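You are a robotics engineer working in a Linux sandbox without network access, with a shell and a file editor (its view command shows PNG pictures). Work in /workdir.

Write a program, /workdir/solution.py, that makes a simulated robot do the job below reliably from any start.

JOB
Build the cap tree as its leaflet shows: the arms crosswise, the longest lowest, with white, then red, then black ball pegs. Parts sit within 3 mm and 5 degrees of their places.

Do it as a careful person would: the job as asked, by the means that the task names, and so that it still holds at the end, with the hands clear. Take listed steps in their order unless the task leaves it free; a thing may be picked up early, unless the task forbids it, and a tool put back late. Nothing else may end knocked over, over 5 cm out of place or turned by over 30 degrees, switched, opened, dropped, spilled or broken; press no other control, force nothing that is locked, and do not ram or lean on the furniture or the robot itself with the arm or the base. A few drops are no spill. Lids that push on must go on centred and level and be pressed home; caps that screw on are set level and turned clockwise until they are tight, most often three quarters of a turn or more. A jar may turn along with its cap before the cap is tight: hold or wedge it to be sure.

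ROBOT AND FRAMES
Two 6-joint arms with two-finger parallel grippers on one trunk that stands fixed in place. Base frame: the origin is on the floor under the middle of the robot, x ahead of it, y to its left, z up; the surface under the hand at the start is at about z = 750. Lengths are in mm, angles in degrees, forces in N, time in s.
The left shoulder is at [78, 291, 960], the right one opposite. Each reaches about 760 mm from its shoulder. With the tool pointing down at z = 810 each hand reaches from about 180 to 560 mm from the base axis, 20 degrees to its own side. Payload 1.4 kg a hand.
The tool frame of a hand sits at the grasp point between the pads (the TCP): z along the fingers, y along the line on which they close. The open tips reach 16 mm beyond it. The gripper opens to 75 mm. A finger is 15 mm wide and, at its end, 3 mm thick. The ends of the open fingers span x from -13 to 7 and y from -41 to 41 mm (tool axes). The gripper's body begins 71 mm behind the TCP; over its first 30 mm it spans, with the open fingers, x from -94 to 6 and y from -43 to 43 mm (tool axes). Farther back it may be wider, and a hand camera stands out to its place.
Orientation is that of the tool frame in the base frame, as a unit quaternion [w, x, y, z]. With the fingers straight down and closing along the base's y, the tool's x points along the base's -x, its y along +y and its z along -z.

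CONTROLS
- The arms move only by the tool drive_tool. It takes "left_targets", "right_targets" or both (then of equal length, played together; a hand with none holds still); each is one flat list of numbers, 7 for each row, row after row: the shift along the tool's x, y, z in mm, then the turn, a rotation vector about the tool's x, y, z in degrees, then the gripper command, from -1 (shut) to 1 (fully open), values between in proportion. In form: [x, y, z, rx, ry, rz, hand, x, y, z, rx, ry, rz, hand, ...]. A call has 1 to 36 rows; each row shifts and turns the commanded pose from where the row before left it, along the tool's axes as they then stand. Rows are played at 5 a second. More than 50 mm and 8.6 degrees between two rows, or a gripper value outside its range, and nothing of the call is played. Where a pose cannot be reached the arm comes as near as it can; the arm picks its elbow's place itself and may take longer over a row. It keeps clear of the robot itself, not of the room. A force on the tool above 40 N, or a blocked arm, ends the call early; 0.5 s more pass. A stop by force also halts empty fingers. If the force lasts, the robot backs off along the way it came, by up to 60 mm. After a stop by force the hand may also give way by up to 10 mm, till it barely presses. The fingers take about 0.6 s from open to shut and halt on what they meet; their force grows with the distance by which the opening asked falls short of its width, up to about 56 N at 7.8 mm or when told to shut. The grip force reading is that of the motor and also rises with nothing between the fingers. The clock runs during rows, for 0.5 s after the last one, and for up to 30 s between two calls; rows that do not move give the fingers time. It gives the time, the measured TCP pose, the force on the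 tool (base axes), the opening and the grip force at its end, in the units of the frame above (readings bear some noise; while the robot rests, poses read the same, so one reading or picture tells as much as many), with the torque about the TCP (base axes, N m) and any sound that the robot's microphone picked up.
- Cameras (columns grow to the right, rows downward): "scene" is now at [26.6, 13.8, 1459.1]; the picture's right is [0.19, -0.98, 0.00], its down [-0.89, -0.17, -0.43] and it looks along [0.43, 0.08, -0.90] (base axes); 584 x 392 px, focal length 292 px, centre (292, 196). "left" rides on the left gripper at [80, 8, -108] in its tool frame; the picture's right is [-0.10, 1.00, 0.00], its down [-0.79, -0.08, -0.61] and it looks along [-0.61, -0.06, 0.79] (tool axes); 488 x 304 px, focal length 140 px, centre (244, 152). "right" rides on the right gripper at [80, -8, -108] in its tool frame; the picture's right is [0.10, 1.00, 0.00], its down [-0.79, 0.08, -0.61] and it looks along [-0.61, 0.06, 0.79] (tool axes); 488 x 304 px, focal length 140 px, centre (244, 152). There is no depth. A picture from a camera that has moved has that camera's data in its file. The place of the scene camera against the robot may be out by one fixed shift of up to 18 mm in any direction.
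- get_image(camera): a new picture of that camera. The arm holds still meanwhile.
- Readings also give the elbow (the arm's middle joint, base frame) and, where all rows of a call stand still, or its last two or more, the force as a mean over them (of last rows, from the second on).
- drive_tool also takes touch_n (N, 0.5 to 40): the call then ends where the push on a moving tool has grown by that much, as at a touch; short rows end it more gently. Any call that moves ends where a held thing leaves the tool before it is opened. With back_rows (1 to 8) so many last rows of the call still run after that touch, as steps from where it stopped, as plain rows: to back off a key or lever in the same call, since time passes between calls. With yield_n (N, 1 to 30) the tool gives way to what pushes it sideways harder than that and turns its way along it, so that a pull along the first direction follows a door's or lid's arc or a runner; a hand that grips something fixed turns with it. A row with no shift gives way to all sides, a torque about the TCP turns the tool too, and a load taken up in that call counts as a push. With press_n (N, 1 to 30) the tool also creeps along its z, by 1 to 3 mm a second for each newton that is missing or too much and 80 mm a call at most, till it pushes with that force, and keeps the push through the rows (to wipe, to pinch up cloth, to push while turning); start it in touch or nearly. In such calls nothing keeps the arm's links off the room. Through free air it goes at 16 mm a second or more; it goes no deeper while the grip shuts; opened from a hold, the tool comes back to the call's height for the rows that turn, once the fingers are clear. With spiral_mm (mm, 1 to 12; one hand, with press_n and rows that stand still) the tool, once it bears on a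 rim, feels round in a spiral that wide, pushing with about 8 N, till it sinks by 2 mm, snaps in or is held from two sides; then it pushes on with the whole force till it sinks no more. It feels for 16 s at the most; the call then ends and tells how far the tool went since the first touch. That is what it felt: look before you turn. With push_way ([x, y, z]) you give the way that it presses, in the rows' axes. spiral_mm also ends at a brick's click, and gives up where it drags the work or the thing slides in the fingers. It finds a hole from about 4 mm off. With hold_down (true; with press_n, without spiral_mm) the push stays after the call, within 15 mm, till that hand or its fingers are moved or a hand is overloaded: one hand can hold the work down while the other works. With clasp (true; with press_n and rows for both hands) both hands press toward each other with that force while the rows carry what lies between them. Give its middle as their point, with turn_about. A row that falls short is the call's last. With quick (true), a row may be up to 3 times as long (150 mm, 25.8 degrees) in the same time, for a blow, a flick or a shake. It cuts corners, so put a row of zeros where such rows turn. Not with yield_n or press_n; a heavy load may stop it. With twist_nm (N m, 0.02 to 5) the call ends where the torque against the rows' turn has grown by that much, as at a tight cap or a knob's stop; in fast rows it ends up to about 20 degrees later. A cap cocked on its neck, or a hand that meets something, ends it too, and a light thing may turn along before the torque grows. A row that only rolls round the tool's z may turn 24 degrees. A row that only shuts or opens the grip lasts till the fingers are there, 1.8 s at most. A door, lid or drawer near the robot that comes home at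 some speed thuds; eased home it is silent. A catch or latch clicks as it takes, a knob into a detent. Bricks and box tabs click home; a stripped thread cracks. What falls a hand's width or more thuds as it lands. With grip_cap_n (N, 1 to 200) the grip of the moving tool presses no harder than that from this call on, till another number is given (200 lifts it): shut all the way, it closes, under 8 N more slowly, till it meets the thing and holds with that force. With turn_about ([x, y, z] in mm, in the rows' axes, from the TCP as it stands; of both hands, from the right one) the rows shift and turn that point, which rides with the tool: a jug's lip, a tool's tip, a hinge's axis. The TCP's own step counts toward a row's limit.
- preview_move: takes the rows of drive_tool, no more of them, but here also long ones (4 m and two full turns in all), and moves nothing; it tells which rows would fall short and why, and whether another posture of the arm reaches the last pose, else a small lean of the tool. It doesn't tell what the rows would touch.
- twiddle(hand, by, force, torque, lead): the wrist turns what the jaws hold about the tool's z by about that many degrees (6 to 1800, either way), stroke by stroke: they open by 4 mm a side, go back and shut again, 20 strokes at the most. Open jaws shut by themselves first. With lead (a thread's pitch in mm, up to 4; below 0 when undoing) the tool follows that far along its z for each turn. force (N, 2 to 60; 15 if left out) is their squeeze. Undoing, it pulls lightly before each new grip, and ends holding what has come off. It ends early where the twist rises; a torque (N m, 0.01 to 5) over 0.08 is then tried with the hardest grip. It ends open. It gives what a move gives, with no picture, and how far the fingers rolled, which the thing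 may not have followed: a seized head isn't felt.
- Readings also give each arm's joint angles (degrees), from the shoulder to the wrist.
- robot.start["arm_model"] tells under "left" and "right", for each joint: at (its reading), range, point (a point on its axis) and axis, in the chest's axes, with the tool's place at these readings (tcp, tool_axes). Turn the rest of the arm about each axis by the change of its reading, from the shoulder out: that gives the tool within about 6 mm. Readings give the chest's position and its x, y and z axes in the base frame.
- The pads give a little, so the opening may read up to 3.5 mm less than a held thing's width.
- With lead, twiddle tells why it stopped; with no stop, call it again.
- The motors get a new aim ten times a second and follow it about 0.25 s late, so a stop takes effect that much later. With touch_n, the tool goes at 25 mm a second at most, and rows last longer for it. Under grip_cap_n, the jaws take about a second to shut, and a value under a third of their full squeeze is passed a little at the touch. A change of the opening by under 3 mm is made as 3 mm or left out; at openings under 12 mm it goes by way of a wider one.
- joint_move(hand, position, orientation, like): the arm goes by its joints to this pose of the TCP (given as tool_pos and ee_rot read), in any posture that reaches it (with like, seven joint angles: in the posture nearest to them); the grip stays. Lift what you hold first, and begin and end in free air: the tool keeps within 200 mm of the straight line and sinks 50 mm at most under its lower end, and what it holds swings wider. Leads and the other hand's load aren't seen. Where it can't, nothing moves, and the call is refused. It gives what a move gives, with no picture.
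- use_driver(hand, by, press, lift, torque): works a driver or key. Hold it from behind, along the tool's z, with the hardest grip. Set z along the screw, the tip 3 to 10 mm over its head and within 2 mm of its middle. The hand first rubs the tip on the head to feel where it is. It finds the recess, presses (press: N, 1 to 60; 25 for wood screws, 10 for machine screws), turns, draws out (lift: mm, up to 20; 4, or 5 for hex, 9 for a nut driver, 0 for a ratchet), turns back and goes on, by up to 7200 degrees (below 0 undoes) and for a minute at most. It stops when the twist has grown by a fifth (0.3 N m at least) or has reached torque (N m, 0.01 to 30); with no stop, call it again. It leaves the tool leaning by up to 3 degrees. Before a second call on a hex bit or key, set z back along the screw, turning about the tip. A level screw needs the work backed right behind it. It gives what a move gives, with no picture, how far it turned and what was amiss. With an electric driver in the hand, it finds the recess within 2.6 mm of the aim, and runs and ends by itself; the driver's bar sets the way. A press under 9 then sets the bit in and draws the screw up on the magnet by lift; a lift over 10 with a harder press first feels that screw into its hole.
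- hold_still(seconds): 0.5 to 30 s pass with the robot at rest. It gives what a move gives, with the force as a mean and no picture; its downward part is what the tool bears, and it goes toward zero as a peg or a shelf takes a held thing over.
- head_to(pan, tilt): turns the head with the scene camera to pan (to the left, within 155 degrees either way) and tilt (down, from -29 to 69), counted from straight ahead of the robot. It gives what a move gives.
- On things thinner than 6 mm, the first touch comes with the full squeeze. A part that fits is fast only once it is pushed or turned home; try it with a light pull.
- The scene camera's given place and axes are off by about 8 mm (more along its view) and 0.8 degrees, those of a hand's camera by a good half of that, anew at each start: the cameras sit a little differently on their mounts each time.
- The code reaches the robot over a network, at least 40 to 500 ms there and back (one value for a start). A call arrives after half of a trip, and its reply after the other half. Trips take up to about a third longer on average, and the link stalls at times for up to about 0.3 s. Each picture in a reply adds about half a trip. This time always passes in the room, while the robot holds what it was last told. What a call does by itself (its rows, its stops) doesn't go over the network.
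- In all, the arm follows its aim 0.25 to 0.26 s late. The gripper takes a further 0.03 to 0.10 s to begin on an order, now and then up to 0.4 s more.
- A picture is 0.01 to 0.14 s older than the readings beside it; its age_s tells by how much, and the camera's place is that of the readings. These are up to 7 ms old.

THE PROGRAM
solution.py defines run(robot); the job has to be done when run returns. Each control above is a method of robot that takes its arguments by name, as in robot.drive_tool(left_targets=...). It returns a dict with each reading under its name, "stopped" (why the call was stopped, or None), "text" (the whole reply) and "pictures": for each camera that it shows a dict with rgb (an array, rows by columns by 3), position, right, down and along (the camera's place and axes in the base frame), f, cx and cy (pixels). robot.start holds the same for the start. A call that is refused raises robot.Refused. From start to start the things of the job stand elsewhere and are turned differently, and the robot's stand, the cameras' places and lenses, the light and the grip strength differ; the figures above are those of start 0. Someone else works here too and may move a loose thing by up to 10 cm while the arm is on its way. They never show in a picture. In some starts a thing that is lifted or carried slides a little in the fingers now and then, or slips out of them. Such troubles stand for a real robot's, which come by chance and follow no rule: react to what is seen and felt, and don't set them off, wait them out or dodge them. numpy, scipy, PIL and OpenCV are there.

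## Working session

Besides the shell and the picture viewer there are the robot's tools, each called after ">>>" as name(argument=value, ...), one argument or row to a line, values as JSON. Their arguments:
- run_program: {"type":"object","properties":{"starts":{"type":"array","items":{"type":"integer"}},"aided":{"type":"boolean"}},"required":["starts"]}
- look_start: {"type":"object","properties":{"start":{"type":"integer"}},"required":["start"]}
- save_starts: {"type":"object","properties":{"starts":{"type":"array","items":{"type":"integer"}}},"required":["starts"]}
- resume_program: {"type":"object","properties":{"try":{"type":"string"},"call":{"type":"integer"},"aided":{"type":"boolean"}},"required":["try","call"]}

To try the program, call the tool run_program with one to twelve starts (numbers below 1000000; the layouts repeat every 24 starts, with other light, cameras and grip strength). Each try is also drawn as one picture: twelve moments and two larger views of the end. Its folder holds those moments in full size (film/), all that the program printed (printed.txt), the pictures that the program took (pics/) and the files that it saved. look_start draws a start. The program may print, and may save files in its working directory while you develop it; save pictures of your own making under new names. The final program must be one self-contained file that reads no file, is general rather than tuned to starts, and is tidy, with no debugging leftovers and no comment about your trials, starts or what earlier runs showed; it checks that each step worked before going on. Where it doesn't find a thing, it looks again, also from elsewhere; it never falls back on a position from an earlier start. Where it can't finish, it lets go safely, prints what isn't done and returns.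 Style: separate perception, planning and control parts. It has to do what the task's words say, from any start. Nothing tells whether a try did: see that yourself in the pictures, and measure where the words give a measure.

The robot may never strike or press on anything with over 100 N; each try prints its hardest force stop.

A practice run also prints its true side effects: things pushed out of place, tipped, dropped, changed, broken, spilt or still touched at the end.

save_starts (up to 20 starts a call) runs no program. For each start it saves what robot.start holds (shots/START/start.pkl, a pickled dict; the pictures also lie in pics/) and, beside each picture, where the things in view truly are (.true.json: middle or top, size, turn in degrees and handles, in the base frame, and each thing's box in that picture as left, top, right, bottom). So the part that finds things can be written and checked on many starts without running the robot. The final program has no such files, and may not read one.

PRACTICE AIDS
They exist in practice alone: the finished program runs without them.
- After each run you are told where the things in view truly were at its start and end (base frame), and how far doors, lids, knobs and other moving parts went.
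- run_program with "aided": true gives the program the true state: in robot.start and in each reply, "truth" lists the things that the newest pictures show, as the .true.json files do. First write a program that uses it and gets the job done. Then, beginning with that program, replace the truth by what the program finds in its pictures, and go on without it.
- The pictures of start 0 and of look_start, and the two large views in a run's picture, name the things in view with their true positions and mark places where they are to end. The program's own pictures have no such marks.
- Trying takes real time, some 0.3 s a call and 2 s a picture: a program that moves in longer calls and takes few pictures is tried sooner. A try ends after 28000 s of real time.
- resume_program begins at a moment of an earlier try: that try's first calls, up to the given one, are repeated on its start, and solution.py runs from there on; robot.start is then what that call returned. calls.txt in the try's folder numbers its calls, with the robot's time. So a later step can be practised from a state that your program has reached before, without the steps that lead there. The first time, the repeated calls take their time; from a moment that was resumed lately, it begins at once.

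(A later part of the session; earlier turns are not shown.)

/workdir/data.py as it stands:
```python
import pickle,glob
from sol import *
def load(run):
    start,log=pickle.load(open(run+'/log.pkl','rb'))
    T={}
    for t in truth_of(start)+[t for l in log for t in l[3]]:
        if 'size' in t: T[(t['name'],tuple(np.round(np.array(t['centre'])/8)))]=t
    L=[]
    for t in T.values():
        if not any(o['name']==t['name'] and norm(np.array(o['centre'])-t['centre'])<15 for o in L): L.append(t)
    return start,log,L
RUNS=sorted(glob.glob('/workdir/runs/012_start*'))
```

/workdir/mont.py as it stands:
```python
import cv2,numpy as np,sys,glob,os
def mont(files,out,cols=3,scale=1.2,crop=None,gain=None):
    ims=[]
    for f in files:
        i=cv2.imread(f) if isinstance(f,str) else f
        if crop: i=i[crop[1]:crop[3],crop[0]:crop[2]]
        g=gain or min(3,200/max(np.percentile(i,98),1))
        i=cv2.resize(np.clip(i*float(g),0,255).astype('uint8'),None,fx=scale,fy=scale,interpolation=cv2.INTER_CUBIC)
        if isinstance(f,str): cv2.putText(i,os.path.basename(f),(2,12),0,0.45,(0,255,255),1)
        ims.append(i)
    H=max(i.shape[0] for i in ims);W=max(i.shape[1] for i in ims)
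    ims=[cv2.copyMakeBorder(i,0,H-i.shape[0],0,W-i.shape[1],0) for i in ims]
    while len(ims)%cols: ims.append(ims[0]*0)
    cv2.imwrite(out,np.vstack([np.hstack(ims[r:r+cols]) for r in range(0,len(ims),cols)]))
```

```bash
cd /workdir; ls -la runs/017_start14 runs/017_start14/pics | head -70; cat runs/017_start14/printed.txt; cat runs/017_start14/log.txt | head -40; cat src/n_job.py src/l_scout.py
```

```text
runs/017_start14:
total 2208
drwxr-xr-x  4 agent agent    4096 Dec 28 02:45 .
drwxr-xr-x 50 agent agent    4096 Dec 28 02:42 ..
-rw-r--r--  1 agent agent     622 Jan  1  1970 calls.txt
drwxr-xr-x  2 agent agent    4096 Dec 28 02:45 film
-rw-r--r--  1 agent agent 1262232 Jan  1  1970 film.png
-rw-r--r--  1 agent agent    4292 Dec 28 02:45 log.txt
-rw-r--r--  1 agent agent   64580 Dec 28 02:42 o001_left.jpg
-rw-r--r--  1 agent agent   63643 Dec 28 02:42 o002_left.jpg
-rw-r--r--  1 agent agent   69054 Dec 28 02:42 o003_right.jpg
-rw-r--r--  1 agent agent   62262 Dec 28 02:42 o004_right.jpg
-rw-r--r--  1 agent agent   76450 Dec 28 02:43 o005_right.jpg
-rw-r--r--  1 agent agent   68355 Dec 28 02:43 o006_right.jpg
-rw-r--r--  1 agent agent   61821 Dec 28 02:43 o007_right.jpg
-rw-r--r--  1 agent agent   72073 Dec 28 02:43 o008_right.jpg
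-rw-r--r--  1 agent agent   66868 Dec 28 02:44 o009_left.jpg
-rw-r--r--  1 agent agent   64586 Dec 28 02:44 o010_left.jpg
-rw-r--r--  1 agent agent   67070 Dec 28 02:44 o011_right.jpg
-rw-r--r--  1 agent agent   72940 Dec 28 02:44 o012_right.jpg
drwxr-xr-x  2 agent agent    4096 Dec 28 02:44 pics
-rw-r--r--  1 agent agent       0 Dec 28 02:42 printed.txt
-rw-r--r--  1 agent agent  133052 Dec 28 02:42 solution.py

runs/017_start14/pics:
total 3728
drwxr-xr-x 2 agent agent   4096 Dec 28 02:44 .
drwxr-xr-x 4 agent agent   4096 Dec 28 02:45 ..
-rw-r--r-- 1 agent agent    197 Jan  1  1970 000_left.json
-rw-r--r-- 1 agent agent 202445 Jan  1  1970 000_left.png
-rw-r--r-- 1 agent agent    198 Jan  1  1970 000_right.json
-rw-r--r-- 1 agent agent 226143 Jan  1  1970 000_right.png
-rw-r--r-- 1 agent agent    193 Jan  1  1970 000_scene.json
-rw-r--r-- 1 agent agent 325404 Jan  1  1970 000_scene.png
-rw-r--r-- 1 agent agent    190 Jan  1  1970 005_scene.json
-rw-r--r-- 1 agent agent 320832 Jan  1  1970 005_scene.png
-rw-r--r-- 1 agent agent    197 Jan  1  1970 008_left.json
-rw-r--r-- 1 agent agent 205734 Jan  1  1970 008_left.png
-rw-r--r-- 1 agent agent    197 Jan  1  1970 010_left.json
-rw-r--r-- 1 agent agent 206360 Jan  1  1970 010_left.png
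-rw-r--r-- 1 agent agent    197 Jan  1  1970 015_right.json
-rw-r--r-- 1 agent agent 222432 Jan  1  1970 015_right.png
-rw-r--r-- 1 agent agent    196 Jan  1  1970 017_right.json
-rw-r--r-- 1 agent agent 221124 Jan  1  1970 017_right.png
-rw-r--r-- 1 agent agent    196 Jan  1  1970 020_right.json
-rw-r--r-- 1 agent agent 230384 Jan  1  1970 020_right.png
-rw-r--r-- 1 agent agent    196 Jan  1  1970 022_right.json
-rw-r--r-- 1 agent agent 225397 Jan  1  1970 022_right.png
-rw-r--r-- 1 agent agent    196 Jan  1  1970 025_right.json
-rw-r--r-- 1 agent agent 220958 Jan  1  1970 025_right.png
-rw-r--r-- 1 agent agent    197 Jan  1  1970 027_right.json
-rw-r--r-- 1 agent agent 229944 Jan  1  1970 027_right.png
-rw-r--r-- 1 agent agent    193 Jan  1  1970 031_left.json
-rw-r--r-- 1 agent agent 210714 Jan  1  1970 031_left.png
-rw-r--r-- 1 agent agent    197 Jan  1  1970 034_left.json
-rw-r--r-- 1 agent agent 207399 Jan  1  1970 034_left.png
-rw-r--r-- 1 agent agent    198 Jan  1  1970 038_right.json
-rw-r--r-- 1 agent agent 222814 Jan  1  1970 038_right.png
-rw-r--r-- 1 agent agent    197 Jan  1  1970 041_right.json
-rw-r--r-- 1 agent agent 226952 Jan  1  1970 041_right.png
play left 7 {} lag [-0.2  0.  -0.6  0.2 -0.2  0. ] F [ 0.8 -0.1  1.7] gap 75.00 False
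play right 7 {} lag [ 0.   0.5 -0.6  0.2 -0.2  0. ] F [ 2.   0.2 -0.2] gap 75.00 False
   cands long arm(482,301,764 t6) 0.64 0.90 32; medium arm(471,395,764 t6) 0.65 0.88 25; foot(534,94,817 t0) 0.78 0.73 20; short arm(481,236,765 t7) 0.62 0.85 19;
   take in 0.77 long arm [482.3 301.7 765. ] tilt 0 err [19.3 16.7  0.  -0.7  0. ]
   take in 0.77 medium arm [471.2 395.2 765. ] tilt 0 err [21.2 17.2  0.   0.1  0. ]
   take in 0.76 foot [534.1  94.4 819. ] tilt 0 err [15.1 16.4 -0.  -1.   0. ]
   take in 0.74 short arm [481.  236.2 765.1] tilt 0 err [17.  16.2  0.1 -1.   0. ]
play left 27 {} lag [ 1.4  0.3 -0.3 -0.2 -0.   0.2] F [-0.3 -0.3  0.7] gap 75.00 False
look 1 left t18 reg 0.58 bb:82/91 la:74/95 ff:55/96 ma:65/89 sa:73/92
play left 6 {} lag [ 0.3  0.1  0.3 -0.3 -0.   0.1] F [-0.2  0.1 -0.2] gap 75.00 False
look 2 left t22 reg 0.60 bb:79/99 la:58/95 ff:58/90 ma:55/96 sa:89/91
play left 30 {} lag [-0.3  1.1 -0.2  0.1  0.1  0.1] F [1.6 1.4 1.2] gap 75.00 False
play right 23 {} lag [ 1.1  0.4 -0.5 -0.1  0.1 -0.1] F [-1.1  0.2  0.5] gap 75.00 False
look 3 right t32 reg 0.59 bb:73/87 ff:73/98
play right 7 {} lag [ 0.9  0.6 -0.8 -0.  -0.5  0. ] F [ 2.8 -1.   0.2] gap 75.00 False
look 4 right t36 reg 0.71 bb:70/82
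   cands red peg(309,-216,798 t0) 0.82 0.91 14; white peg(339,-85,800 t0) 0.84 0.85 12; red peg(420,-234,792 t0) 0.83 0.85 20; white peg(413,-159,803 t0) 0.88 0.80 17; block(563,-99,800 t0) 0.86 0.75 45; black peg(412,-83,798 t0) 0.63 0.90 12; black peg(509,-235,790 t0) 0.70 0.82 19; block(685,119,779 t57) 0.67 0.74 24; top(572,-264,776 t62) 0.60 0.59 9; block(567,-404,783 t74) 0.60 0.57 6;
   cands block(686,117,777 t58) 0.67 0.66 18; top(570,-272,774 t77) 0.62 0.71 15; block(575,-412,772 t77) 0.61 0.58 11; top(535,-261,815 t102) 0.49 0.39 -2;
   take in 0.86 red peg [ 309.5 -216.9  799.9] tilt 0 err [-2.   0.1  0.4  0.   0. ]
   take in 0.85 white peg [339.6 -85.  801.9] tilt 0 err [-1.9  0.   0.4 -0.   0. ]
   take in 0.84 red peg [ 420.3 -234.7  791.9] tilt 0 err [-1.2 -0.6  0.4  0.   0. ]
   take in 0.84 white peg [ 413.6 -159.5  801.9] tilt 0 err [-0.9 -0.5  0.4 -0.   0. ]
   take in 0.80 block [563.6 -99.2 799.9] tilt 0 err [-0.8 -2.1 -0.1 -0.6  0. ]
play right 10 {} lag [ 1.1  0.2 -0.2 -0.3 -0.2  0.3] F [1.4 0.1 0.5] gap 75.00 False
look 5 right t83 reg 0.70 bb:76/92 la:83/61 ff:78/94 ma:83/53 sa:80/74 bb:83/88 rp:90/94 wp:92/98 rp:80/92 wp:70/99
play right 12 {} lag [ 0.1  0.2 -1.4 -0.4 -0.  -0.4] F [-1.3 -0.8  0. ] gap 75.00 False
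look 6 right t87 reg 0.74 bb:78/69 ff:58/98 bb:77/91 rp:84/90 wp:87/99 rp:84/83 wp:71/93
   cands black peg(411,-81,801 t0) 0.72 0.80 17;
   take in 0.76 black peg [411.4 -81.3 801.9] tilt 0 err [-0.4  0.   0.4  0.   0. ]
play right 8 {} lag [ 1.6 -0.  -1.4 -0.2 -0.1 -0.1] F [-3.4 -0.4 -0.9] gap 75.00 False
look 7 right t92 reg 0.89 bb:92/50 rp:87/93
play right 19 {} lag [ 0.4 -1.5 -0.5  0.1 -0.3  0.1] F [-1.6  0.   0.2] gap 75.00 False
look 8 right t98 reg 0.71 bb:63/77 la:83/25 ff:81/86 ma:71/42 sa:87/37 bb:75/96 rp:83/96 wp:63/95 bp:73/68
   cands black peg(508,-232,791 t0) 0.71 0.80 24;
   take in 0.76 black peg [ 508.9 -232.7  791.9] tilt 0 err [-0.2 -1.3  0.4 -0.   0.1]
play right 13 {} lag [-1.5  0.   0.3 -0.2 -0.   0.1] F [ 1.2 -0.3  1.2] gap 75.00 False
play left 20 {} lag [ 0.   0.6 -1.5  0.2  0.1 -0.1] F [1.1 0.  1.2] gap 75.00 False
look 9 left t109 reg 0.58 bb:62/48 ff:59/91 sa:72/99 bb:73/91 rp:85/64 wp:69/89 bp:76/41
play left 33 {} lag [ 1.2  0.2 -0.8  0.2 -0.2  0.1] F [-2.7  0.4  0.3] gap 75.00 False
look 10 left t116 reg 0.71 bb:85/87 la:88/60 ff:62/98 sa:86/90
# =============================================================================
# The job
# =============================================================================

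MOST_STEPS, MOST_TROUBLES = 70, 20


class Job:
    """Fills the tree's places one after another, and recovers from what goes wrong."""

    def __init__(self, robot):
        self.rig = Rig(robot)
        self.belief, self.scout = self.rig.belief, Scout(self.rig)
        self.places, self.fetched, self.handler, self.goal = [], Counter(), None, None
        self.unsure, self.checks, self.done = True, 0, False

    def build(self):
        troubles = 0
        for _ in range(MOST_STEPS):
            troubles += not self._attempt(self._step)
            if self.done or troubles > MOST_TROUBLES:
                break

    def leave(self):
        """End with the hands empty and clear, and say how things stand."""
        for patient in (True, False, False):
            self._attempt(self._empty_hand, patient)
        for hand in SIDE:
            self._attempt(self.rig.park, hand)
        left = [place.name for place in self.places if not place.part] if self.places else PART_NAMES[1:]
        print("The cap tree is built." if self.done else "Not done: " + (", ".join(left) or "the last check") + ".")
        debug_end(self)  #DBG

    def _attempt(self, action, *arguments):
        """Run an action, and take note of its trouble. Returns whether it went well."""
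        try:
            action(*arguments)
            return True
        except (Trouble, self.rig.robot.Refused) as trouble:
            print(f"Trouble: {trouble}.")
            note("TROUBLE", trouble)  #DBG
            debug_state(self, "t%d" % _N[0])  #DBG
            self.unsure = self.unsure or isinstance(trouble, Misplaced)
            if self.handler and not isinstance(trouble, Shifted):
                self.rig.space.shunned.append((self.handler.hand, self.handler.target))
                self.handler.failures += 1
            return False

    def _step(self):
        """Do the next thing that is needed."""
        if self.handler:
            return self._empty_hand(self.handler.failures < 2)
        if self.unsure or self.rig.lost() or self.scout.missing():
            self.scout.survey(self.places)
            self.unsure = False
            debug_state(self)  #DBG
        for place in self.places:
            if place.part not in self.belief.bodies:
                self.rig.tracker.adopt(place)
        if self.scout.missing():
            raise Misplaced("not found: " + ", ".join(self.scout.missing()))
        if self.places and all(place.part for place in self.places):
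            return self._check_tree()
        return self._carry_out(*self._next_move())

    def _next_move(self):
        """The next move, and the place of the tree that it serves."""
        belief, space = self.belief, self.rig.space
        if any(place.part for place in self.places):
            plan = Rehearsal(belief, space, self.places)
        else:
            trees = (tree_places(belief.of_kind("foot")[0], heading) for heading in (0, 90))
            plan = min((Rehearsal(belief, space, places) for places in trees), key=lambda plan: plan.cost)
            self.places = plan.places
        note("PLAN", " ".join("%s %.1f%s" % (p.name[0] + p.name.split()[-1][0], plan.costs[p], "E" * (plan.parts[p] in plan.early)) for p in plan.places))  #DBG
        for place in plan.places[1:]:
            body = plan.parts[place]
            if body in plan.early and self.fetched[body] < 2:
                move = self.rig.planner(body).fetch(place, HOPELESS, plan.planner(body, place))
                if move.body:
                    return move, place
        place = plan.places[0]
        planner = self.rig.planner(plan.parts[place])
        move = planner.direct(place) if self.fetched[planner.body] >= 3 else Move(HOPELESS)
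        move = move if move.body else planner.bring(place)
        if not move.body:
            raise Misplaced(f"no way to bring the {place.name} to its place")
        return move, place

    def _carry_out(self, move, goal):
        debug_move(move, goal)  #DBG
        self.handler, self.goal = Handler(self.rig, move.hand, move.body, move.grips), goal
        self.handler.pick(move.grip)
        self.fetched[move.body] += move.place is not goal
        move = self._load_planner().direct(move.place)
        if not move.body:
            raise Shifted(f"the {goal.name} sits badly in the hand")
        self.handler.put(move.place, move.turn)
        self.handler = None

    def _load_planner(self):
        return self.rig.planner(self.handler.body, present_grip(self.handler.body, self.handler.grips))

    def _empty_hand(self, patient):
        """After trouble, get the hand clear and set down what it holds: if `patient`, where it serves later."""
        handler = self.handler
        if not handler:
            return
        handler.check_hold()
        handler.get_clear()
        if handler.holding:
            planner, move = self._load_planner(), Move(HOPELESS)
            if patient:
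                move = planner.detour(self.goal, HOPELESS, self.rig.planner(handler.body))
            move = move if move.body else planner.set_down()
            if not move.body:
                raise Trouble(f"no place to set the {handler.body.name} down")
            debug_move(move, None)  #DBG
            handler.put(move.place, move.turn)
        self.handler = None

    def _check_tree(self):
        """With the hands clear, see that every part still sits in its place."""
        self.scout.overview()
        gone = [place.name for place in self.places if self.rig.misses[place.part]]
        self.checks += 1
        if gone and self.checks < 3:
            raise Misplaced("not seen on the tree: " + ", ".join(gone))
        self.done = True


def run(robot):
    job = Job(robot)
    job.build()
    job.leave()
# =============================================================================
# Control: looking for the parts
# =============================================================================

HEAD_POSES = [(0, 60), (0, 50), (15, 66), (-15, 66)]
# Points of the board's frame that each hand looks at on its tour.
TOURS = {"left": [(0, 90, 0), (30, 250, 0)], "right": [(-30, -130, 0), (50, -300, 0)]}
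# Distance and slope of the camera's sight.
TOUR_VIEW, CLOSE_VIEW = (350.0, 78.0), (215.0, 52.0)


class Scout:
    """Finds the things, and finds them again when they have been moved."""

    def __init__(self, rig):
        self.rig, self.belief, self.tracker = rig, rig.belief, rig.tracker
        self.views, self.surveys, self.rng = [], 0, np.random.default_rng(0)

    def missing(self):
        return list((Counter(PART_NAMES) - Counter(body.name for body in self.belief.bodies)).elements())

    def survey(self, places):
        """Look over the table with all cameras: drop what is gone, find what is missing, map the rest."""
        rig, scatter = self.rig, 45.0 * min(self.surveys, 2)
        self.surveys += 1
        self.views = [self.overview()]
        self._drop_gone()
        for body in self._find([name for name in self.missing() if name == "foot" or name in ARM_LENGTH]):
            if body.merit > 0.6:
                self._take_in(body)
        self._map_clutter()
        for hand, points in TOURS.items():
            for point in apply(self.tracker.board.T, points) + at_level(self.rng.uniform(-1, 1, (2, 2)) * scatter, 0):
                self.views += filter(None, [rig.view_of(point, *TOUR_VIEW, hands=[hand])])
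        self._drop_gone()
        for place in places:
            if place.name in self.missing() and place.part not in self.belief.bodies and place.base in self.belief.bodies:
                self._find_seated(place)
        self._complete()

    def overview(self):
        """A view from the head, with the hands out of the way."""
        rig = self.rig
        for hand in SIDE:
            rig.park(hand)
        if self.belief.bodies:
            return rig.look("scene")
        for pan, tilt in HEAD_POSES:
            rig.robot.head_to(pan=pan, tilt=tilt)
            view = rig.picture("scene")
            T = find_board(view)
            if T is not None:
                self.belief.add(Body("board", T), spread(6, 1), ("camera", "scene"))
                self.tracker.rest_on_ground(self.tracker.board)
                return self.tracker.absorb(view)
        raise Trouble("the board was not found")

    def _find(self, names, ruled_out=()):
        return find_parts(self.tracker.renew(self.views), self.belief.bodies + list(ruled_out), names)

    def _take_in(self, body):
        self.belief.add(body, rest_spread(body), self.tracker.board)
        self.tracker.rest_on_ground(body)
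        debug_body(self.rig, "take in %.2f" % body.merit, body)  #DBG

    def _drop_gone(self):
        """Forget the bodies that most views show not to be there any more."""
        for body in self.belief.bodies[1:]:
            fits = [view.fits[body] for view in self.views if body in view.fits and view.fits[body].pixels > 60]
            if body in self.belief.bodies and fits and np.mean([fit.colour * fit.found for fit in fits]) < 0.12:
                note("gone", body.name, body.centre)  #DBG
                if body.kind == "foot" and self.belief.riders(body):
                    self._find_tree(body)
                else:
                    for member in self.belief.family(body)[::-1]:
                        self.belief.forget(member)
        self.rig.misses.clear()

    def _find_tree(self, foot):
        """Find the foot again, with all that it bears."""
        family = self.belief.family(foot)
        views, others = self.tracker.renew(self.views), [body for body in self.belief.bodies if body not in family]
        fits = []
        for guess, yaw in product(rank_parts(views, others, [foot.name])[:2], range(-90, 90, 6)):
            motion = twist(np.r_[guess.centre - foot.centre, 0, 0, yaw], foot.centre)
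            fit = fit_things(views, [(body.shape, motion @ body.T) for body in family], guess.centre,
                             spread((4, 4, 1), (0.3, 0.3, 4)), [body.solid for body in others])
            fits.append((fit.score, fit.quality, fit.motion @ motion @ foot.T))
        _, quality, T = max(fits, key=lambda fit: fit[0], default=(0, 0, None))
        if quality < 0.45:
            raise Misplaced("the tree was not found")
        self.belief.displace(foot, T, spread((3, 3, 0.5), (0.2, 0.2, 2)))
        for view in views:
            view.fits = {body: fit for body, fit in view.fits.items() if body not in family}

    def _find_seated(self, place):
        """Take in a missing part if it turns out to be at this place of the tree."""
        views, others = self.tracker.renew(self.views), [body.solid for body in self.belief.bodies]
        body = Body(place.name, place.seat)
        fit = fit_things(views, [body.solid], body.centre, spread((2, 2, 5), 3), others)
        body = Body(place.name, fit.motion @ body.T)
        shares, pixels = np.transpose([colour_match(view, body, others) for view in views])
        if fit.quality > 0.5 and shares @ pixels > 0.4 * pixels.sum():
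            self.belief.add(body, spread(2, 3), place.base)
            self.tracker.adopt(place)

    def _map_clutter(self):
        clutter = Clutter()
        clutter.carve(self.tracker.renew(self.views), self.belief.bodies)
        self.rig.space.set_clutter(clutter)
        self.clutter = clutter  #DBG

    def _complete(self):
        """Take in the parts that are plain to see, and inspect the doubtful candidates."""
        ruled_out = []
        for _ in range(5):
            found = self._find(self.missing(), ruled_out)
            doubtful = [b for b in found if b.merit < 0.62 or angle(b.axis, Z) > 12 or b.colour == "black"]
            for body in found:
                if body not in doubtful:
                    self._take_in(body)
            self._map_clutter()
            ruled_out += [body for body in doubtful if not self.inspect(body.centre, body.colour)]
            if not found or not self.missing():
                break
        self._map_clutter()

    def inspect(self, point, colour):
        """Look closely at a spot from two sides, and take in the missing part of this colour that lies there."""
        close = []
        for _ in range(2):
            close += filter(None, [self.rig.view_of(point, *CLOSE_VIEW, avoid=close)])
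        views = self.tracker.renew(close if len(close) > 1 else close + self.views)
        self.views += close
        names = [name for name in self.missing() if Body(name, np.eye(4)).colour == colour]
        best = rank_parts(views, self.belief.bodies, names, point)[:1]
        if best and best[0].merit > max(0.62 - 0.03 * self.surveys, 0.5):
            self._take_in(best[0])
            return True
        return False
```

```bash
cd /workdir; cat src/f_search.py
```

```text
# =============================================================================
# Perception: finding things whose place is not known
# =============================================================================

TABLE_AREA = np.array([[100.0, -720], [860, 720]])
# For each kind: the radius of the blob that it makes, that blob's heights over the table, how far
# the part's middle may be from the blob (own axes), and the part's tilt when it lies.
BLOBS = {"foot": (75, (33,), (8, 8, 0), 0), "arm": (17, (15,), (110, 0, 0), 0),
         "block": (19, (17, 30, 45, 60), (0, 0, 22), 90), "top": (22, (24, 36, 50, 64), (0, 0, 16), 82),
         "peg": (18, (19, 30, 42, 54), (0, 0, 0), 73)}


# The clear box shows mainly by the caps in it; its middle is about this far from their nearest corner.
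CLEAR_BOX = Shape(tray(326, 186, 30, 0, 40) + tray(346, 208, 33, 40, 90) + tray(371, 237, 36, 90, 110))
BOX_MIDDLE = np.array([99.0, 60.0])


def area_grid(cell):
    return np.stack(np.meshgrid(*(np.arange(*ends, cell) for ends in TABLE_AREA.T), indexing="ij"), -1)


def find_board(view):
    """The board's pose: the warm-coloured rectangle on the table, its rack told by the edges."""
    cell, grid = 5.0, area_grid(5.0)
    warmth = view.tones[..., 1] - view.tones[..., 2]
    vote = np.float32(np.where(warmth - np.median(warmth) > 0.22, 1, -1) * view.free)
    vote = view.sample(view.project(at_level(grid, BOARD_Z))[0], vote)
    around = at_level(np.stack(np.mgrid[-80:81, -80:81], -1) * cell, 4)
    guesses = []
    for yaw in range(0, 180, 2):
        outside = SHAPES["board"].distance(around @ rot(yaw * Z))
        match = cv2.filter2D(vote, -1, np.float32(np.where(outside < 0, 1, -1.0 * (outside < 25))),
                             borderType=cv2.BORDER_CONSTANT)
        guesses.append((match.max(), yaw, *grid.reshape(-1, 2)[match.argmax()]))
    _, yaw, x, y = max(guesses)
    fits = []
    for T in (pose(rot((yaw + half) * Z), [x, y, TABLE_Z]) for half in (0, 180)):
        fit = fit_things([view], [(SHAPES["board"], T)], T[:3, 3], spread((8, 8, 10), (1, 1, 2)))
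        fits.append((fit.score, fit.quality, fit.motion @ T))
    _, quality, T = max(fits, key=lambda f: f[0])
    return T if quality > 0.4 else None


def rest_spread(body):
    """How unsure the pose of a newly found body is, about its centre."""
    if body.kind == "arm":
        return spread(4, (4, 1, 1), body.T[:3, :3])
    if angle(body.axis, Z) > 25:
        return spread(3, 9)
    return spread(3, (1, 1, 15))


class Search:
    """Looks for parts in several views at once, wherever the known bodies do not explain the pixels."""

    def __init__(self, views, known):
        self.views, self.known, self.rng = views, list(known), np.random.default_rng(0)
        parts = [body for body in known if body.kind != "board"]
        self.open = [np.float32(view.free * (view.depth_map(parts, 2) == 0)) for view in views]

    def candidates(self, name, near=None):
        """The likeliest places of such a part as bodies, each with a `merit` between 0 and 1."""
        model = Body(name, np.eye(4))
        self.maps = [np.dstack([view.shares[model.colour] * part, part]) for view, part in zip(self.views, self.open)]
        seeds = list(islice(self._seeds(model, near), 12)) if near is None else list(islice(self._seeds(model, near), 2)) * 3
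        found, best = [], 0.0
        for seed in seeds:
            merit, T = self._grow(model, seed, 0.7 * best)
            found.append((merit, T))
            best = max(best, merit)
        return [self._polish(Body(name, T), merit) for merit, T in found if merit > max(0.25, 0.7 * best)]

    def _contrast(self, inner, outer, clear, radius):
        """Mean over the views of how much more the inner points show the colour than those around.

        `outer(view)` gives the points around, `clear(view, points)` which of them count.
        """
        total, weight = 0.0, 0.3
        for view, colour in zip(self.views, self.maps):
            uv, depth = view.project(inner)
            inside = view.sample(uv, colour).mean(1) * (depth.min(1) > 20)[:, None]
            around = outer(view)
            counts = clear(view, around)[..., None]
            beside = (view.sample(view.project(around)[0], colour) * counts).sum(1)
            trust = inside[:, 1] * np.sqrt(np.minimum(radius * view.f / np.maximum(depth[:, 0], 20) / 8, 2))
            total += trust * (inside[:, 0] / (inside[:, 1] + 1e-3) - beside[:, 0] / (beside[:, 1] + 1e-3))
            weight += trust
        return total / weight

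    def _seeds(self, model, near):
        """Places where the views agree on a blob of the part's colour, the clearest first."""
        radius, heights = BLOBS[model.kind][:2]
        xy = area_grid(10.0).reshape(-1, 2)
        if near is not None:
            xy = xy[norm(xy - near[:2], axis=1) < 45]
        centres = np.vstack([at_level(xy, TABLE_Z + height) for height in heights])

        def halo(view):
            spokes = np.cross((centres - view.eye)[:, None], ring(8) @ view.T[:3, :3].T)
            return centres[:, None] + 1.6 * radius * spokes / (norm(spokes, axis=2, keepdims=True) + 1e-6)

        merit = self._contrast(centres[:, None] + 0.5 * radius * ring(5), halo,
                               lambda view, points: np.ones(points.shape[:2]), radius)
        while merit.max(initial=0) > 0.15:
            seed = centres[merit.argmax()]
            merit[norm(centres[:, :2] - seed[:2], axis=1) < 2.2 * radius] = 0
            yield seed

    def _rate(self, model, T):
        """How well the part at each of the poses covers a blob of its colour."""
        shape = model.shape
        some = np.linspace(0, len(shape.skin) - 1, 70).astype(int)
        shell = (shape.skin + 7 * shape.normals)[some]

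        def off_the_outline(view, _):
            eyes = np.repeat(((view.eye - T[:, :3, 3])[:, None] @ T[:, :3, :3])[:, 0], len(shell), 0)
            far = 2 * np.tile(shell, (len(T), 1)) - eyes
            return ~shape.blocks(far, eyes, -2).reshape(len(T), -1)

        merit = self._contrast(place_points(T, (shape.skin - 1.5 * shape.normals)[some]),
                               lambda view: place_points(T, shell), off_the_outline, BLOBS[model.kind][0])
        corners = place_points(T, np.vstack(shape.hulls))
        lowest = corners[np.arange(len(T)), corners[..., 2].argmin(1)]
        height = lowest[:, 2] - TABLE_Z
        afloat = np.min([height] + [body.distance(lowest) for body in self.known], 0)
        leaning = (T[:, 2, 2] < 0.98) & (np.abs(T[:, 2, 2] - np.cos(np.radians(BLOBS[model.kind][3]))) > 0.17)
        return merit - np.maximum(-2 - height, 0) / 40 - np.clip(afloat - 2, 0, 20) / 80 - 0.05 * leaning

    def _grow(self, model, seed, hopeless):
        """The best pose near a seed and its merit, by breeding guesses."""
        rng, n, middle = self.rng, 240, model.shape.centre
        _, _, core, lying = BLOBS[model.kind]
        rise = np.array([1, 1, len(self.views) > 1])
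        R = (spin(2, rng.random(n) * 360) @ spin(1, rng.choice([0, 1, 1, 0.7], n) * lying)
             @ spin(2, rng.choice([0, 0, 30, 60], n)* (lying > 0)))
        centres = seed + (R @ (rng.uniform(-1, 1, (n, 3)) * core)[..., None])[..., 0] + rng.normal(size=(n, 3)) * 3 * rise
        if not lying:
            centres[:, 2] = BOARD_Z + middle[2]
        merit = self._rate(model, poses(R, centres - R @ middle))
        for scale in (1.0, 0.8, 0.6, 0.45, 0.3, 0.2):
            parents = np.argsort(-merit)[:10]
            if scale < 1 and merit.max() < hopeless * (1 - scale / 3):
                break
            k = np.repeat(parents, 9)
            tilted = R[k, 2, 2] < 0.99
            turn = rng.normal(size=(len(k), 3)) * scale * 700 / model.shape.radius * np.c_[tilted, tilted, 1 + 0 * k] / 1.5
            half_turn = spin(2, 180.0 * (tilted & (rng.random(len(k)) < 0.1)))
            step = (R[k] @ (rng.normal(size=(len(k), 3)) * (4 + np.array(core) / 4) * scale)[..., None])[..., 0]
            R = np.vstack([R[parents], half_turn @ Rotation.from_rotvec(turn, degrees=True).as_matrix() @ R[k]])
            centres = np.vstack([centres[parents], centres[k] + step * rise])
            merit = np.r_[merit[parents], self._rate(model, poses(R, centres - R @ middle)[len(parents):])]
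        return merit.max(), poses(R, centres - R @ middle)[merit.argmax()]

    def _polish(self, body, colour_merit):
        """Fit a candidate to the edges; one with a square section from several turns."""
        blockers, fits = [other.solid for other in self.known], []
        for turn in (0, 22, 45, 67) if body.kind in ("foot", "block", "top") else (0,):
            T = body.T @ pose(rot(turn * Z))
            fit = fit_things(self.views, [(body.shape, T)], body.centre, rest_spread(body), blockers)
            fits.append((fit.score, fit.quality, fit.motion @ T))
        score, quality, T = max(fits, key=lambda f: f[0])
        body = Body(body.name, T)
        body.merit, body.score = (colour_merit + quality) / 2, score * colour_merit
        body.detail = (colour_merit, quality, score)  #DBG
        return body


def overlap(a, b):
    return b.kind != "board" and (b.distance(apply(a.T, a.shape.skin - 6 * a.shape.normals)) < 0).mean() > 0.08


def rank_parts(views, known, names, near=None):
    """Candidates for the named parts, no two in one place, the clearest first."""
    search, kept = Search(views, known), []
    candidates = [body for name in sorted(set(names)) for body in search.candidates(name, near)]
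    for body in sorted(candidates, key=lambda b: -b.score):
        if not any(overlap(body, other) for other in kept + search.known):
            kept.append(body)
    kept.sort(key=lambda b: -b.merit)
    note("   cands", *["%s(%d,%d,%d t%d) %.2f %.2f %d;" % (c.name, *c.centre, angle(c.axis, Z), *c.detail) for c in kept])  #DBG
    return kept


def find_parts(views, known, names, least=0.4):
    """Bodies for as many of the named parts as the views show."""
    names, found = list(names), []
    while names:
        candidates, before = rank_parts(views, known + found, names), len(found)
        for body in candidates:
            if body.merit > max(least, candidates[0].merit - 0.15) and body.name in names:
                names.remove(body.name)
                found.append(body)
        if len(found) == before:
            break
    return found


def find_box(views, middle):
    """The pose of the clear box near this guess, by the dark line round its lid."""
    def grid(rows, columns):
        return 2.0 * np.stack(np.mgrid[-rows:rows + 1, -columns:columns + 1], -1)

    lines, points, shifts = 0, at_level(middle + grid(135, 110), TABLE_Z + 100), grid(30, 30)
    for view in views:
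        fine = view.tones[..., 0] - cv2.GaussianBlur(view.tones[..., 0], (0, 0), 2)
        lines += view.sample(view.project(points)[0], np.clip(fine, -0.03, 0.03) * view.free)
    guesses = []
    for yaw in range(-14, 15):
        off = (norm(np.maximum(np.abs(grid(105, 80) @ rot(yaw * Z)[:2, :2]) - [141, 74], 0), axis=-1) - 36) / 4
        match = cv2.matchTemplate(np.float32(lines), np.float32((off ** 2 - 1) * np.exp(-off ** 2 / 2)), cv2.TM_CCORR)
        match -= (norm(shifts, axis=-1) / 13) ** 2 + (yaw / 5) ** 2
        guesses.append((match.max(), yaw, *shifts.reshape(-1, 2)[match.argmax()]))
    _, yaw, *shift = max(guesses)
    return pose(rot(yaw * Z), [*middle + shift, TABLE_Z])


class Clutter:
    """What else stands on the table: all that no view shows to be empty, grown from the table upward."""

    CELL, LAYERS = 8.0, 36

    def __init__(self):
        grid = area_grid(self.CELL)
        heights = TABLE_Z + self.CELL * (np.arange(self.LAYERS) + 0.5)
        self.cells = np.float32(np.stack([at_level(grid, z) for z in heights], 2))
        self.empty, self.seen = np.zeros((2,) + self.cells.shape[:3], bool)
        self.field, self.boxes = np.full(self.empty.shape, 200.0), []

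    def carve(self, views, bodies):
        board = next(body for body in bodies if body.kind == "board")
        for view in views:
            bare = cv2.medianBlur(np.uint8(view.bare), 5)
            known = view.depth_map([body for body in bodies if body is not board], 5)
            bare = cv2.erode(bare | (known > 0), np.ones((3, 3), np.uint8))
            uv, depth = view.project(self.cells)
            inside = (depth > 40) & (uv > 0).all(-1) & (uv < view.free.shape[::-1]).all(-1)
            column, row = uv[inside].astype(int).T
            shown = (view.free[row, column] > 0) & ((known[row, column] == 0) | (depth[inside] < known[row, column]))
            self.seen[inside] |= shown
            self.empty[inside] |= shown & (bare[row, column] > 0)
        solid = self.seen & ~self.empty
        solid[..., 0] &= self.cells[:, :, 0, 0] > apply(board.T, board.shape.hulls[0])[:, 0].min()
        solid[..., 0] = cv2.morphologyEx(np.uint8(solid[..., 0]), cv2.MORPH_OPEN, np.ones((2, 2), np.uint8))
        for k in range(1, self.LAYERS):
            solid[..., k] &= solid[..., k - 1] | np.pad(solid[:-1, :, k - 1], ((1, 0), (0, 0)))
        if solid.any():
            depth, distance = distance_transform_edt(solid), distance_transform_edt(~solid)
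            self.field = self.CELL * np.where(solid, 0.5 - depth, distance - 0.5)
        self.boxes = [find_box(views, corner + BOX_MIDDLE) for corner in self._heaps(solid.sum(2) * self.CELL)]

    def _heaps(self, heights):
        """The nearest corner of each broad, low heap."""
        covered = cv2.morphologyEx(np.uint8(heights > 20), cv2.MORPH_OPEN, np.ones((6, 6), np.uint8))
        count, labels = cv2.connectedComponents(covered)
        for k in range(1, count):
            xy = self.cells[labels == k, 0, :2]
            if np.ptp(xy, axis=0).min() > 140 and np.median(heights[labels == k]) < 200:
                yield xy.min(0) - self.CELL / 2

    def distance(self, points):
        index = (points - self.cells[0, 0, 0]) / self.CELL
        inside = np.clip(index, 0, np.array(self.field.shape) - 1)
        return map_coordinates(self.field, np.moveaxis(inside, -1, 0), order=1) + self.CELL * norm(index - inside, axis=-1)
```

View /workdir/runs/017_start14/film.png

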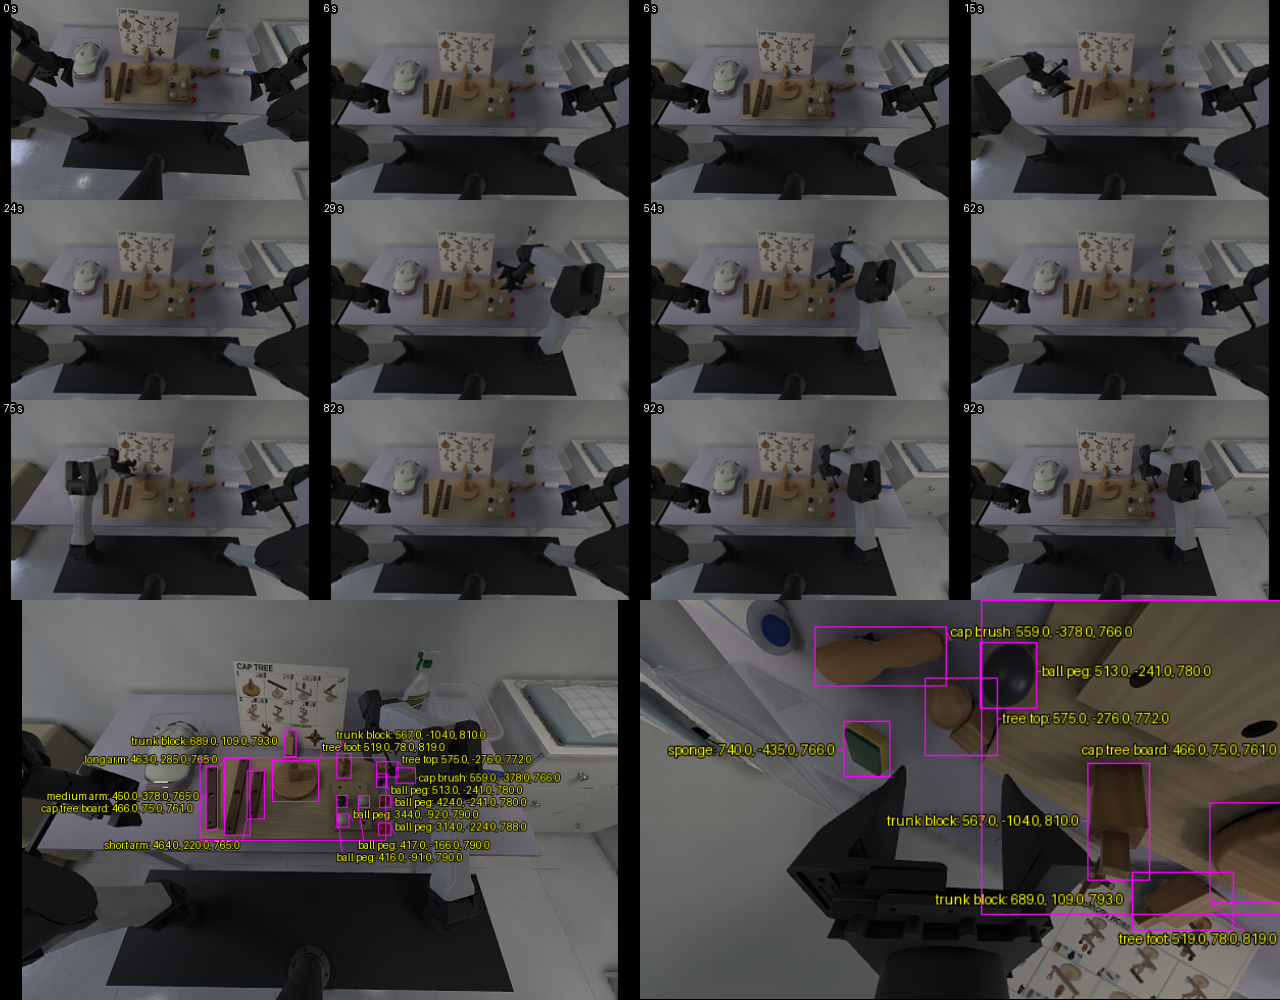

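```bash
cd /workdir; cat dbg.py; cat rp.py; cat t6.py; free -m; cat runs/017_start14/calls.txt | head -5
```

```text
import pickle as _pk
def draw(view,things,scale=2,crop=None,colour=(0,255,0)):
    im=cv2.resize(np.clip(view.rgb[...,::-1]*1.25,0,255).astype('uint8'),None,fx=scale,fy=scale,interpolation=cv2.INTER_CUBIC)
    if len(things):
        a,b=view.outline(things)
        for p,q in zip(view.project(a*.75+b*.25)[0],view.project(a*.25+b*.75)[0]):
            if abs(p-q).max()<40: cv2.line(im,tuple((((p+.5)*scale-.5)*16).astype(int)),tuple((((q+.5)*scale-.5)*16).astype(int)),colour,1,cv2.LINE_AA,4)
    if crop is not None: im=im[int(crop[1]*scale):int(crop[3]*scale),int(crop[0]*scale):int(crop[2]*scale)]
    return im
KIND={'tree foot':'foot','trunk block':'block','ball peg':'white peg','tree top':'top','cap tree board':'board','long arm':'long arm','medium arm':'medium arm','short arm':'short arm'}
def true_bodies(things,tilted=False):
    out=[]
    for t in things:
        if t['name'] in KIND and 'size' in t and (tilted or not t['tilt']):
            k=KIND[t['name']];c=np.array(t['centre']);c[2]=t['foot_top_z'][0]
            b=Body(k,pose(rot((t['yaw']+(90 if k=='board' else 0))*Z),c));b.truth=t;out.append(b)
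    return out
np.set_printoptions(precision=1,suppress=True,linewidth=250)
_LOG=[]
def note(*a):
    s=' '.join(('%.2f'%x if isinstance(x,float) else str(x)) for x in a)
    with open('log.txt','a') as f: f.write(s+'\n')
class NoClutter:
    def distance(self,p): return np.full(len(p),1e3)
def truth_of(r):
    t=r.get('truth') or []
    return t if isinstance(t,list) else t['things']
def why(P,hand,q):
    room=P.rooms[hand];T,places,axes=room.belief.arm(hand,q);centres,radii=link_spheres(places,axes);g=place_points(T,room.points);out=[]
    for nm,X_,r in(('grip',g,room.radii),('link',centres[:,:7],radii[:7]+4)):
        d=room.gaps(X_,r)
        if d.min()<9:
            i=np.unravel_index(d.argmin(),d.shape);p=X_[i];b=min(P.others,key=lambda b:b.distance(p));e=b.distance(p)-r[i[1]]
            out.append('%s@%d %s gap %.0f (%s %.0f, z %.0f)'%(nm,i[0],np.int32(room.points[i[1]]) if nm=='grip' else i[1],d.min(),b.name,e,p[2]))
    return 'm%.0f '%joint_margin(q).min()+'; '.join(out)
def explain(P,T,rise=LIFT,own=0):
    for hand in SIDE:
        c=P.access(hand,T,rise,slice(None))+own;j,k=np.unravel_index(c.argmin(),c.shape)
        if not np.isfinite(c.min()): print('   ',hand,'no reach');continue
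        at=T@P.turns[k]@P.grips.poses[j];G=P.grips.poses[j];q=P.belief.joints_for(hand,np.array([at,shifted(at,P.grips.standoff*retreat(at[:3,:3])*(.6 if T[2,3]>840 else 1)),shifted(at,rise*Z)]))
        print('   ',hand,'%.1f tilt %d'%(c.min(),np.degrees(np.arctan2(G[0,2],-G[2,2]))),'z',np.round(at[:3,2]*100),why(P,hand,q))
import time as _time
_N=[0];_T0=_time.time();_TRUE={}
def _ab(b): return b.name[0]+b.kind[0]
def _mid(b): return apply(b.T,[0,0,b.shape.height/2])
def _yaw(T): return np.degrees(np.arctan2(T[1,0],T[0,0]))
def _true(b,L,within=30):
    T=[t for t in L if 'size' in t and KIND.get(t['name'],' x').split()[-1]==b.kind and (b.kind!='arm' or t['name']==b.name)]
    t=min(T,key=lambda t:norm(_mid(b)-t['centre']),default=None)
    return t if t and norm(_mid(b)-t['centre'])<within else None
def _err(b,L):
    t=_true(b,L,45)
    if not t: return None
    return np.r_[_mid(b)-t['centre'],((_yaw(b.T)-t['yaw']+45)%90-45)*(b.kind!='peg'),angle(b.axis,Z)-t['tilt']]
def debug_view(rig,view):
    _N[0]+=1
    cv2.imwrite('o%03d_%s.jpg'%(_N[0],view.camera),draw(view,[b.solid for b in rig.belief.bodies],2),[1,85])
    note('look',_N[0],view.camera,'t%d'%(_time.time()-_T0),'reg %.2f'%view.registration.quality,' '.join('%s:%d/%d%s'%(_ab(b),100*f.quality,100*f.colour,'!'*int(f.strayed)+'?'*(not f.found)) for b,f in view.fits.items() if f.size>5))
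    for t in rig.truth:
        if 'size' in t: _TRUE[t['name'],tuple(np.round(np.array(t['centre'])/10))]=t
def debug_body(rig,tag,b):
    e=_err(b,rig.truth or [])
    if e is None and tag[:4]=='take': e=_err(b,list(_TRUE.values()))
    e0=_err(rig.tracker.board,list(_TRUE.values()))
    note('  ',tag,b.name,b.centre,'tilt %d'%angle(b.axis,Z),'err',e if e is None or e0 is None else e-np.r_[e0[:2],0,0,0])
def debug_seat(rig,place,b,reply=None,tag='watch'):
    L=truth_of(reply) if reply else rig.truth;e,f=_err(b,L),_err(place.base,L);r=None
    if e is not None and f is not None:
        r=e-f;r[:3]-=np.radians(f[3])*np.cross(Z,_mid(b)-_mid(place.base))
    note('  ',tag,b.name,'off',place.offset(b,place.seat),'bt %.1f'%angle(place.base.axis,Z),'true',(_true(place.base,L,45) or {}).get('tilt'),'relerr',r)
def debug_move(m,goal):
    G=m.grip;at=m.body.T@G;to=m.place.T@m.turn@G
    note('MOVE',m.body.name,m.body.centre,m.hand,'cost %.1f'%m.cost,'direct' if m.place is goal else 'stop %s t%d'%(m.place.T[:3,3],angle(m.place.T[:3,2],Z)),'griptilt %d'%angle(G[:3,2],-Z),'op %d'%m.grips.opening,'z',np.round(at[:3,2]*100),np.round(to[:3,2]*100))
def debug_state(job,tag=None):
    if not hasattr(job.scout,'clutter'): return
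    B=job.belief;ix=lambda k:B.bodies.index(k) if isinstance(k,Body) else k
    _pk.dump(dict(P=B.P,slots={ix(k):v for k,v in B.slots.items()},error={k:v for k,v in B.error.items() if not isinstance(k,Body)},joints=B.joints,opening=B.opening,mount=B.mount,
        bodies=[(b.name,b.T,b.local,ix(b.parent)) for b in B.bodies],field=np.float16(job.scout.clutter.field),boxes=job.scout.clutter.boxes,places=[(p.local,ix(p.part) if p.part in B.bodies else None) for p in job.places]),open('state%s.pkl'%(tag or 's%d'%job.scout.surveys),'wb'))
def load_state(f):
    d=_pk.load(open(f,'rb'));B=Belief.__new__(Belief);B.bodies=[Body(n,T) for n,T,_,_ in d['bodies']];ob=lambda k:B.bodies[k] if isinstance(k,int) else k
    for b,(_,_,l,p) in zip(B.bodies,d['bodies']): b.local,b.parent=l,ob(p)
    B.P,B.error,B.joints,B.opening,B.mount=d['P'],d['error'],d['joints'],d['opening'],d['mount'];B.slots={ob(k):v for k,v in d['slots'].items()}
    C=Clutter();C.field=np.float64(d['field']);C.boxes=d.get('boxes',[pose(p=[*lo+BOX_MIDDLE,750]) for lo,_ in d.get('heaps',[])]);S=Space();S.set_clutter(C);places=[]
    if d['places']:
        places=tree_places(B.of_kind('foot')[0],_yaw(d['places'][0][0]))
        for p,(_,k) in zip(places,d['places']): p.part=ob(k)
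    return B,C,S,places
def debug_end(job):
    job.rig.look('scene')
    for p in job.places:
        if p.part: note('END',p.name,p.offset(p.part,p.T),p.offset(p.part,p.seat))
    if job.rig.truth:
        L=list({(t['name'],tuple(t['centre'])):t for c in('scene','left','right') for t in truth_of(job.rig.robot.get_image(camera=c)) if 'size' in t}.values())
        ts=[(p,_true(p.part,L)) for p in job.places if p.part];f=_true(job.belief.of_kind('foot')[0],L);out=[]
        for k in range(0,len(ts)-3,4):
            a,b=ts[k+2][1],ts[k+3][1]
            if a and b and f: d=np.array(a['centre'])-b['centre'];out.append('%.1f/%.1f'%((np.degrees(np.arctan2(d[1],d[0]))-f['yaw']+45)%90-45,ts[k][0].offset(ts[k][0].part,ts[k][0].T)[5]))
        note('TRUE yaw',*out,'tilt',max([t['tilt'] for _,t in ts if t]+[0]),'unmatched',sum(not t for _,t in ts),'foot %.1f'%_err(job.belief.of_kind('foot')[0],L)[3] if f else '')
    print('pics',_N[0],'t',int(_time.time()-_T0))
"""replay helpers: pictures of a run with the belief of a saved state"""
from sol import *
import json,glob,pickle
from PIL import Image
def pictures(run):
    out=[]
    for f in sorted(glob.glob('/workdir/runs/%s/pics/*.png'%run)):
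        if f.split('/')[-1][:3]=='000': continue
        j=json.load(open(f[:-4]+'.json'));out.append((f[:-4].split('_')[-1],f,j))
    return out
def picture(entry):
    c,f,j=entry
    return c,dict(j,rgb=np.array(Image.open(f))[...,:3])
def replay(run,state,numbers,keep=lambda b:True):
    B,C,S,places=load_state('/workdir/runs/%s/state%s.pkl'%(run,state));tr=Tracker(B);tr.finger_fits=dict.fromkeys(SIDE,9);P=pictures(run);views=[]
    for b in B.bodies[::-1]:
        if not keep(b): B.forget(b)
    for n in numbers:
        c,p=picture(P[n])
        for h in SIDE:
            B.opening[h]=75
            if h!=c: B.moved(h,forward(h,PARKED[h])[0])
        views.append(tr.absorb(tr.frame(c,p)))
    return B,tr,tr.renew(views)
COL={'board':(120,200,230),'table':(200,150,170),'timber':(0,140,255),'walnut':(30,50,110),'white':(255,255,255),'red':(0,0,255),'black':(0,0,0)}
def classes(v): return np.uint8(sum(v.shares[k][...,None]*np.array(c) for k,c in COL.items())+(1-sum(v.shares.values()))[...,None]*np.array([0,160,0]))
from data import *
import sys,time
from mont import mont
def ground(B,b,lev):
    H=B.sway(b,b.T[:3,3])[2:5];B.settle(H,np.r_[lev-b.T[2,3],rotvec(turn_onto(b.axis,Z))[:2]],(.3,.05,.05))
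def err(b,L):
    mid=apply(b.T,[0,0,b.shape.height/2]);T=[t for t in L if KIND.get(t['name'],'').split()[-1:]==[b.kind] and (b.kind!='arm' or t['name']==b.name)]
    if not T: return 99,'none'
    t=min(T,key=lambda t:norm(mid-t['centre']));e=mid-t['centre']-OFF
    yaw=np.degrees(np.arctan2(b.T[1,0],b.T[0,0]));dy=(yaw-t['yaw']+45)%90-45 if b.kind!='peg' and not t['tilt'] else 0;dt=angle(b.axis,Z)-t['tilt']
    return max(norm(e)/8,abs(dy)/8,abs(dt)/12),'%s %s dy%.0f tilt %d/%d m%.2f'%(b.name,e,dy,angle(b.axis,Z),t['tilt'],getattr(b,'merit',0))
ims=[]
for run in [RUNS[int(a)] for a in sys.argv[1:]] or RUNS:
    t0=time.time();start,log,L=load(run);L.append(dict(name='cap tree board',centre=[465,70,761],size=0,yaw=-90,tilt=0,foot_top_z=[750,773]));B=Belief(start);tr=Tracker(B);views=[];note('RUN',run)
    for k,(c,J,p,_) in enumerate(log):
        if k in(1,4): continue
        for h in SIDE: B.moved(h,forward(h,J[h])[0])
        v=tr.frame(c,p)
        if k==0:
            bd=Body('board',find_board(v));B.add(bd,spread(6,1),('camera','scene'));tr.rest_on_ground(bd);tr.absorb(v)
            for b in find_parts([v],B.bodies,['foot',*ARM_LENGTH]): B.add(b,rest_spread(b),bd);tr.rest_on_ground(b)
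        views.append(tr.absorb(v))
    t1=time.time()
    for b in find_parts(tr.renew(views),B.bodies,['top']+2*['block','red peg','white peg','black peg']): B.add(b,rest_spread(b),bd);tr.rest_on_ground(b)
    OFF=0;OFF=np.r_[(bd.T[:3,3]-[t for t in L if t['name']=='cap tree board'][0]['centre'])[:2],0]
    E=[err(b,L) for b in B.bodies]
    print(run[-2:],len(B.bodies),'%.0f+%.0fs'%(t1-t0,time.time()-t1),'minmerit %.2f'%min(b.merit for b in B.bodies[1:]),' | '.join(s for e,s in E if e>1))
    t2=time.time();C=Clutter();C.carve(views,B.bodies);h=(C.field<0).sum(2)*8
    im=cv2.applyColorMap(np.uint8(np.clip(np.sqrt(h/288)*255,0,255)),cv2.COLORMAP_TURBO)[::-1,::-1];im=cv2.resize(im,None,fx=3.4,fy=3.4,interpolation=0)
    for b in B.bodies:
        for H in b.shape.hulls:
            P=apply(b.T,H);uv=np.c_[720-P[:,1],860-P[:,0]]/8*3.4;cv2.polylines(im,[cv2.convexHull(np.int32(uv))],True,(255,255,255),1)
    ims.append(im);pickle.dump((B,C),open('v/state%s.pkl'%run[-2:],'wb'))
mont(ims,'v/a%s.png'%(sys.argv[1]),3,1,gain=1)
               total        used        free      shared  buff/cache   available
Mem:            3984         363        3222          13         628        3621
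Swap:              0           0           0
1 2.6 s drive_tool
2 4.6 s drive_tool
3 5.8 s head_to
4 5.9 s get_image
5 14.8 s drive_tool
```

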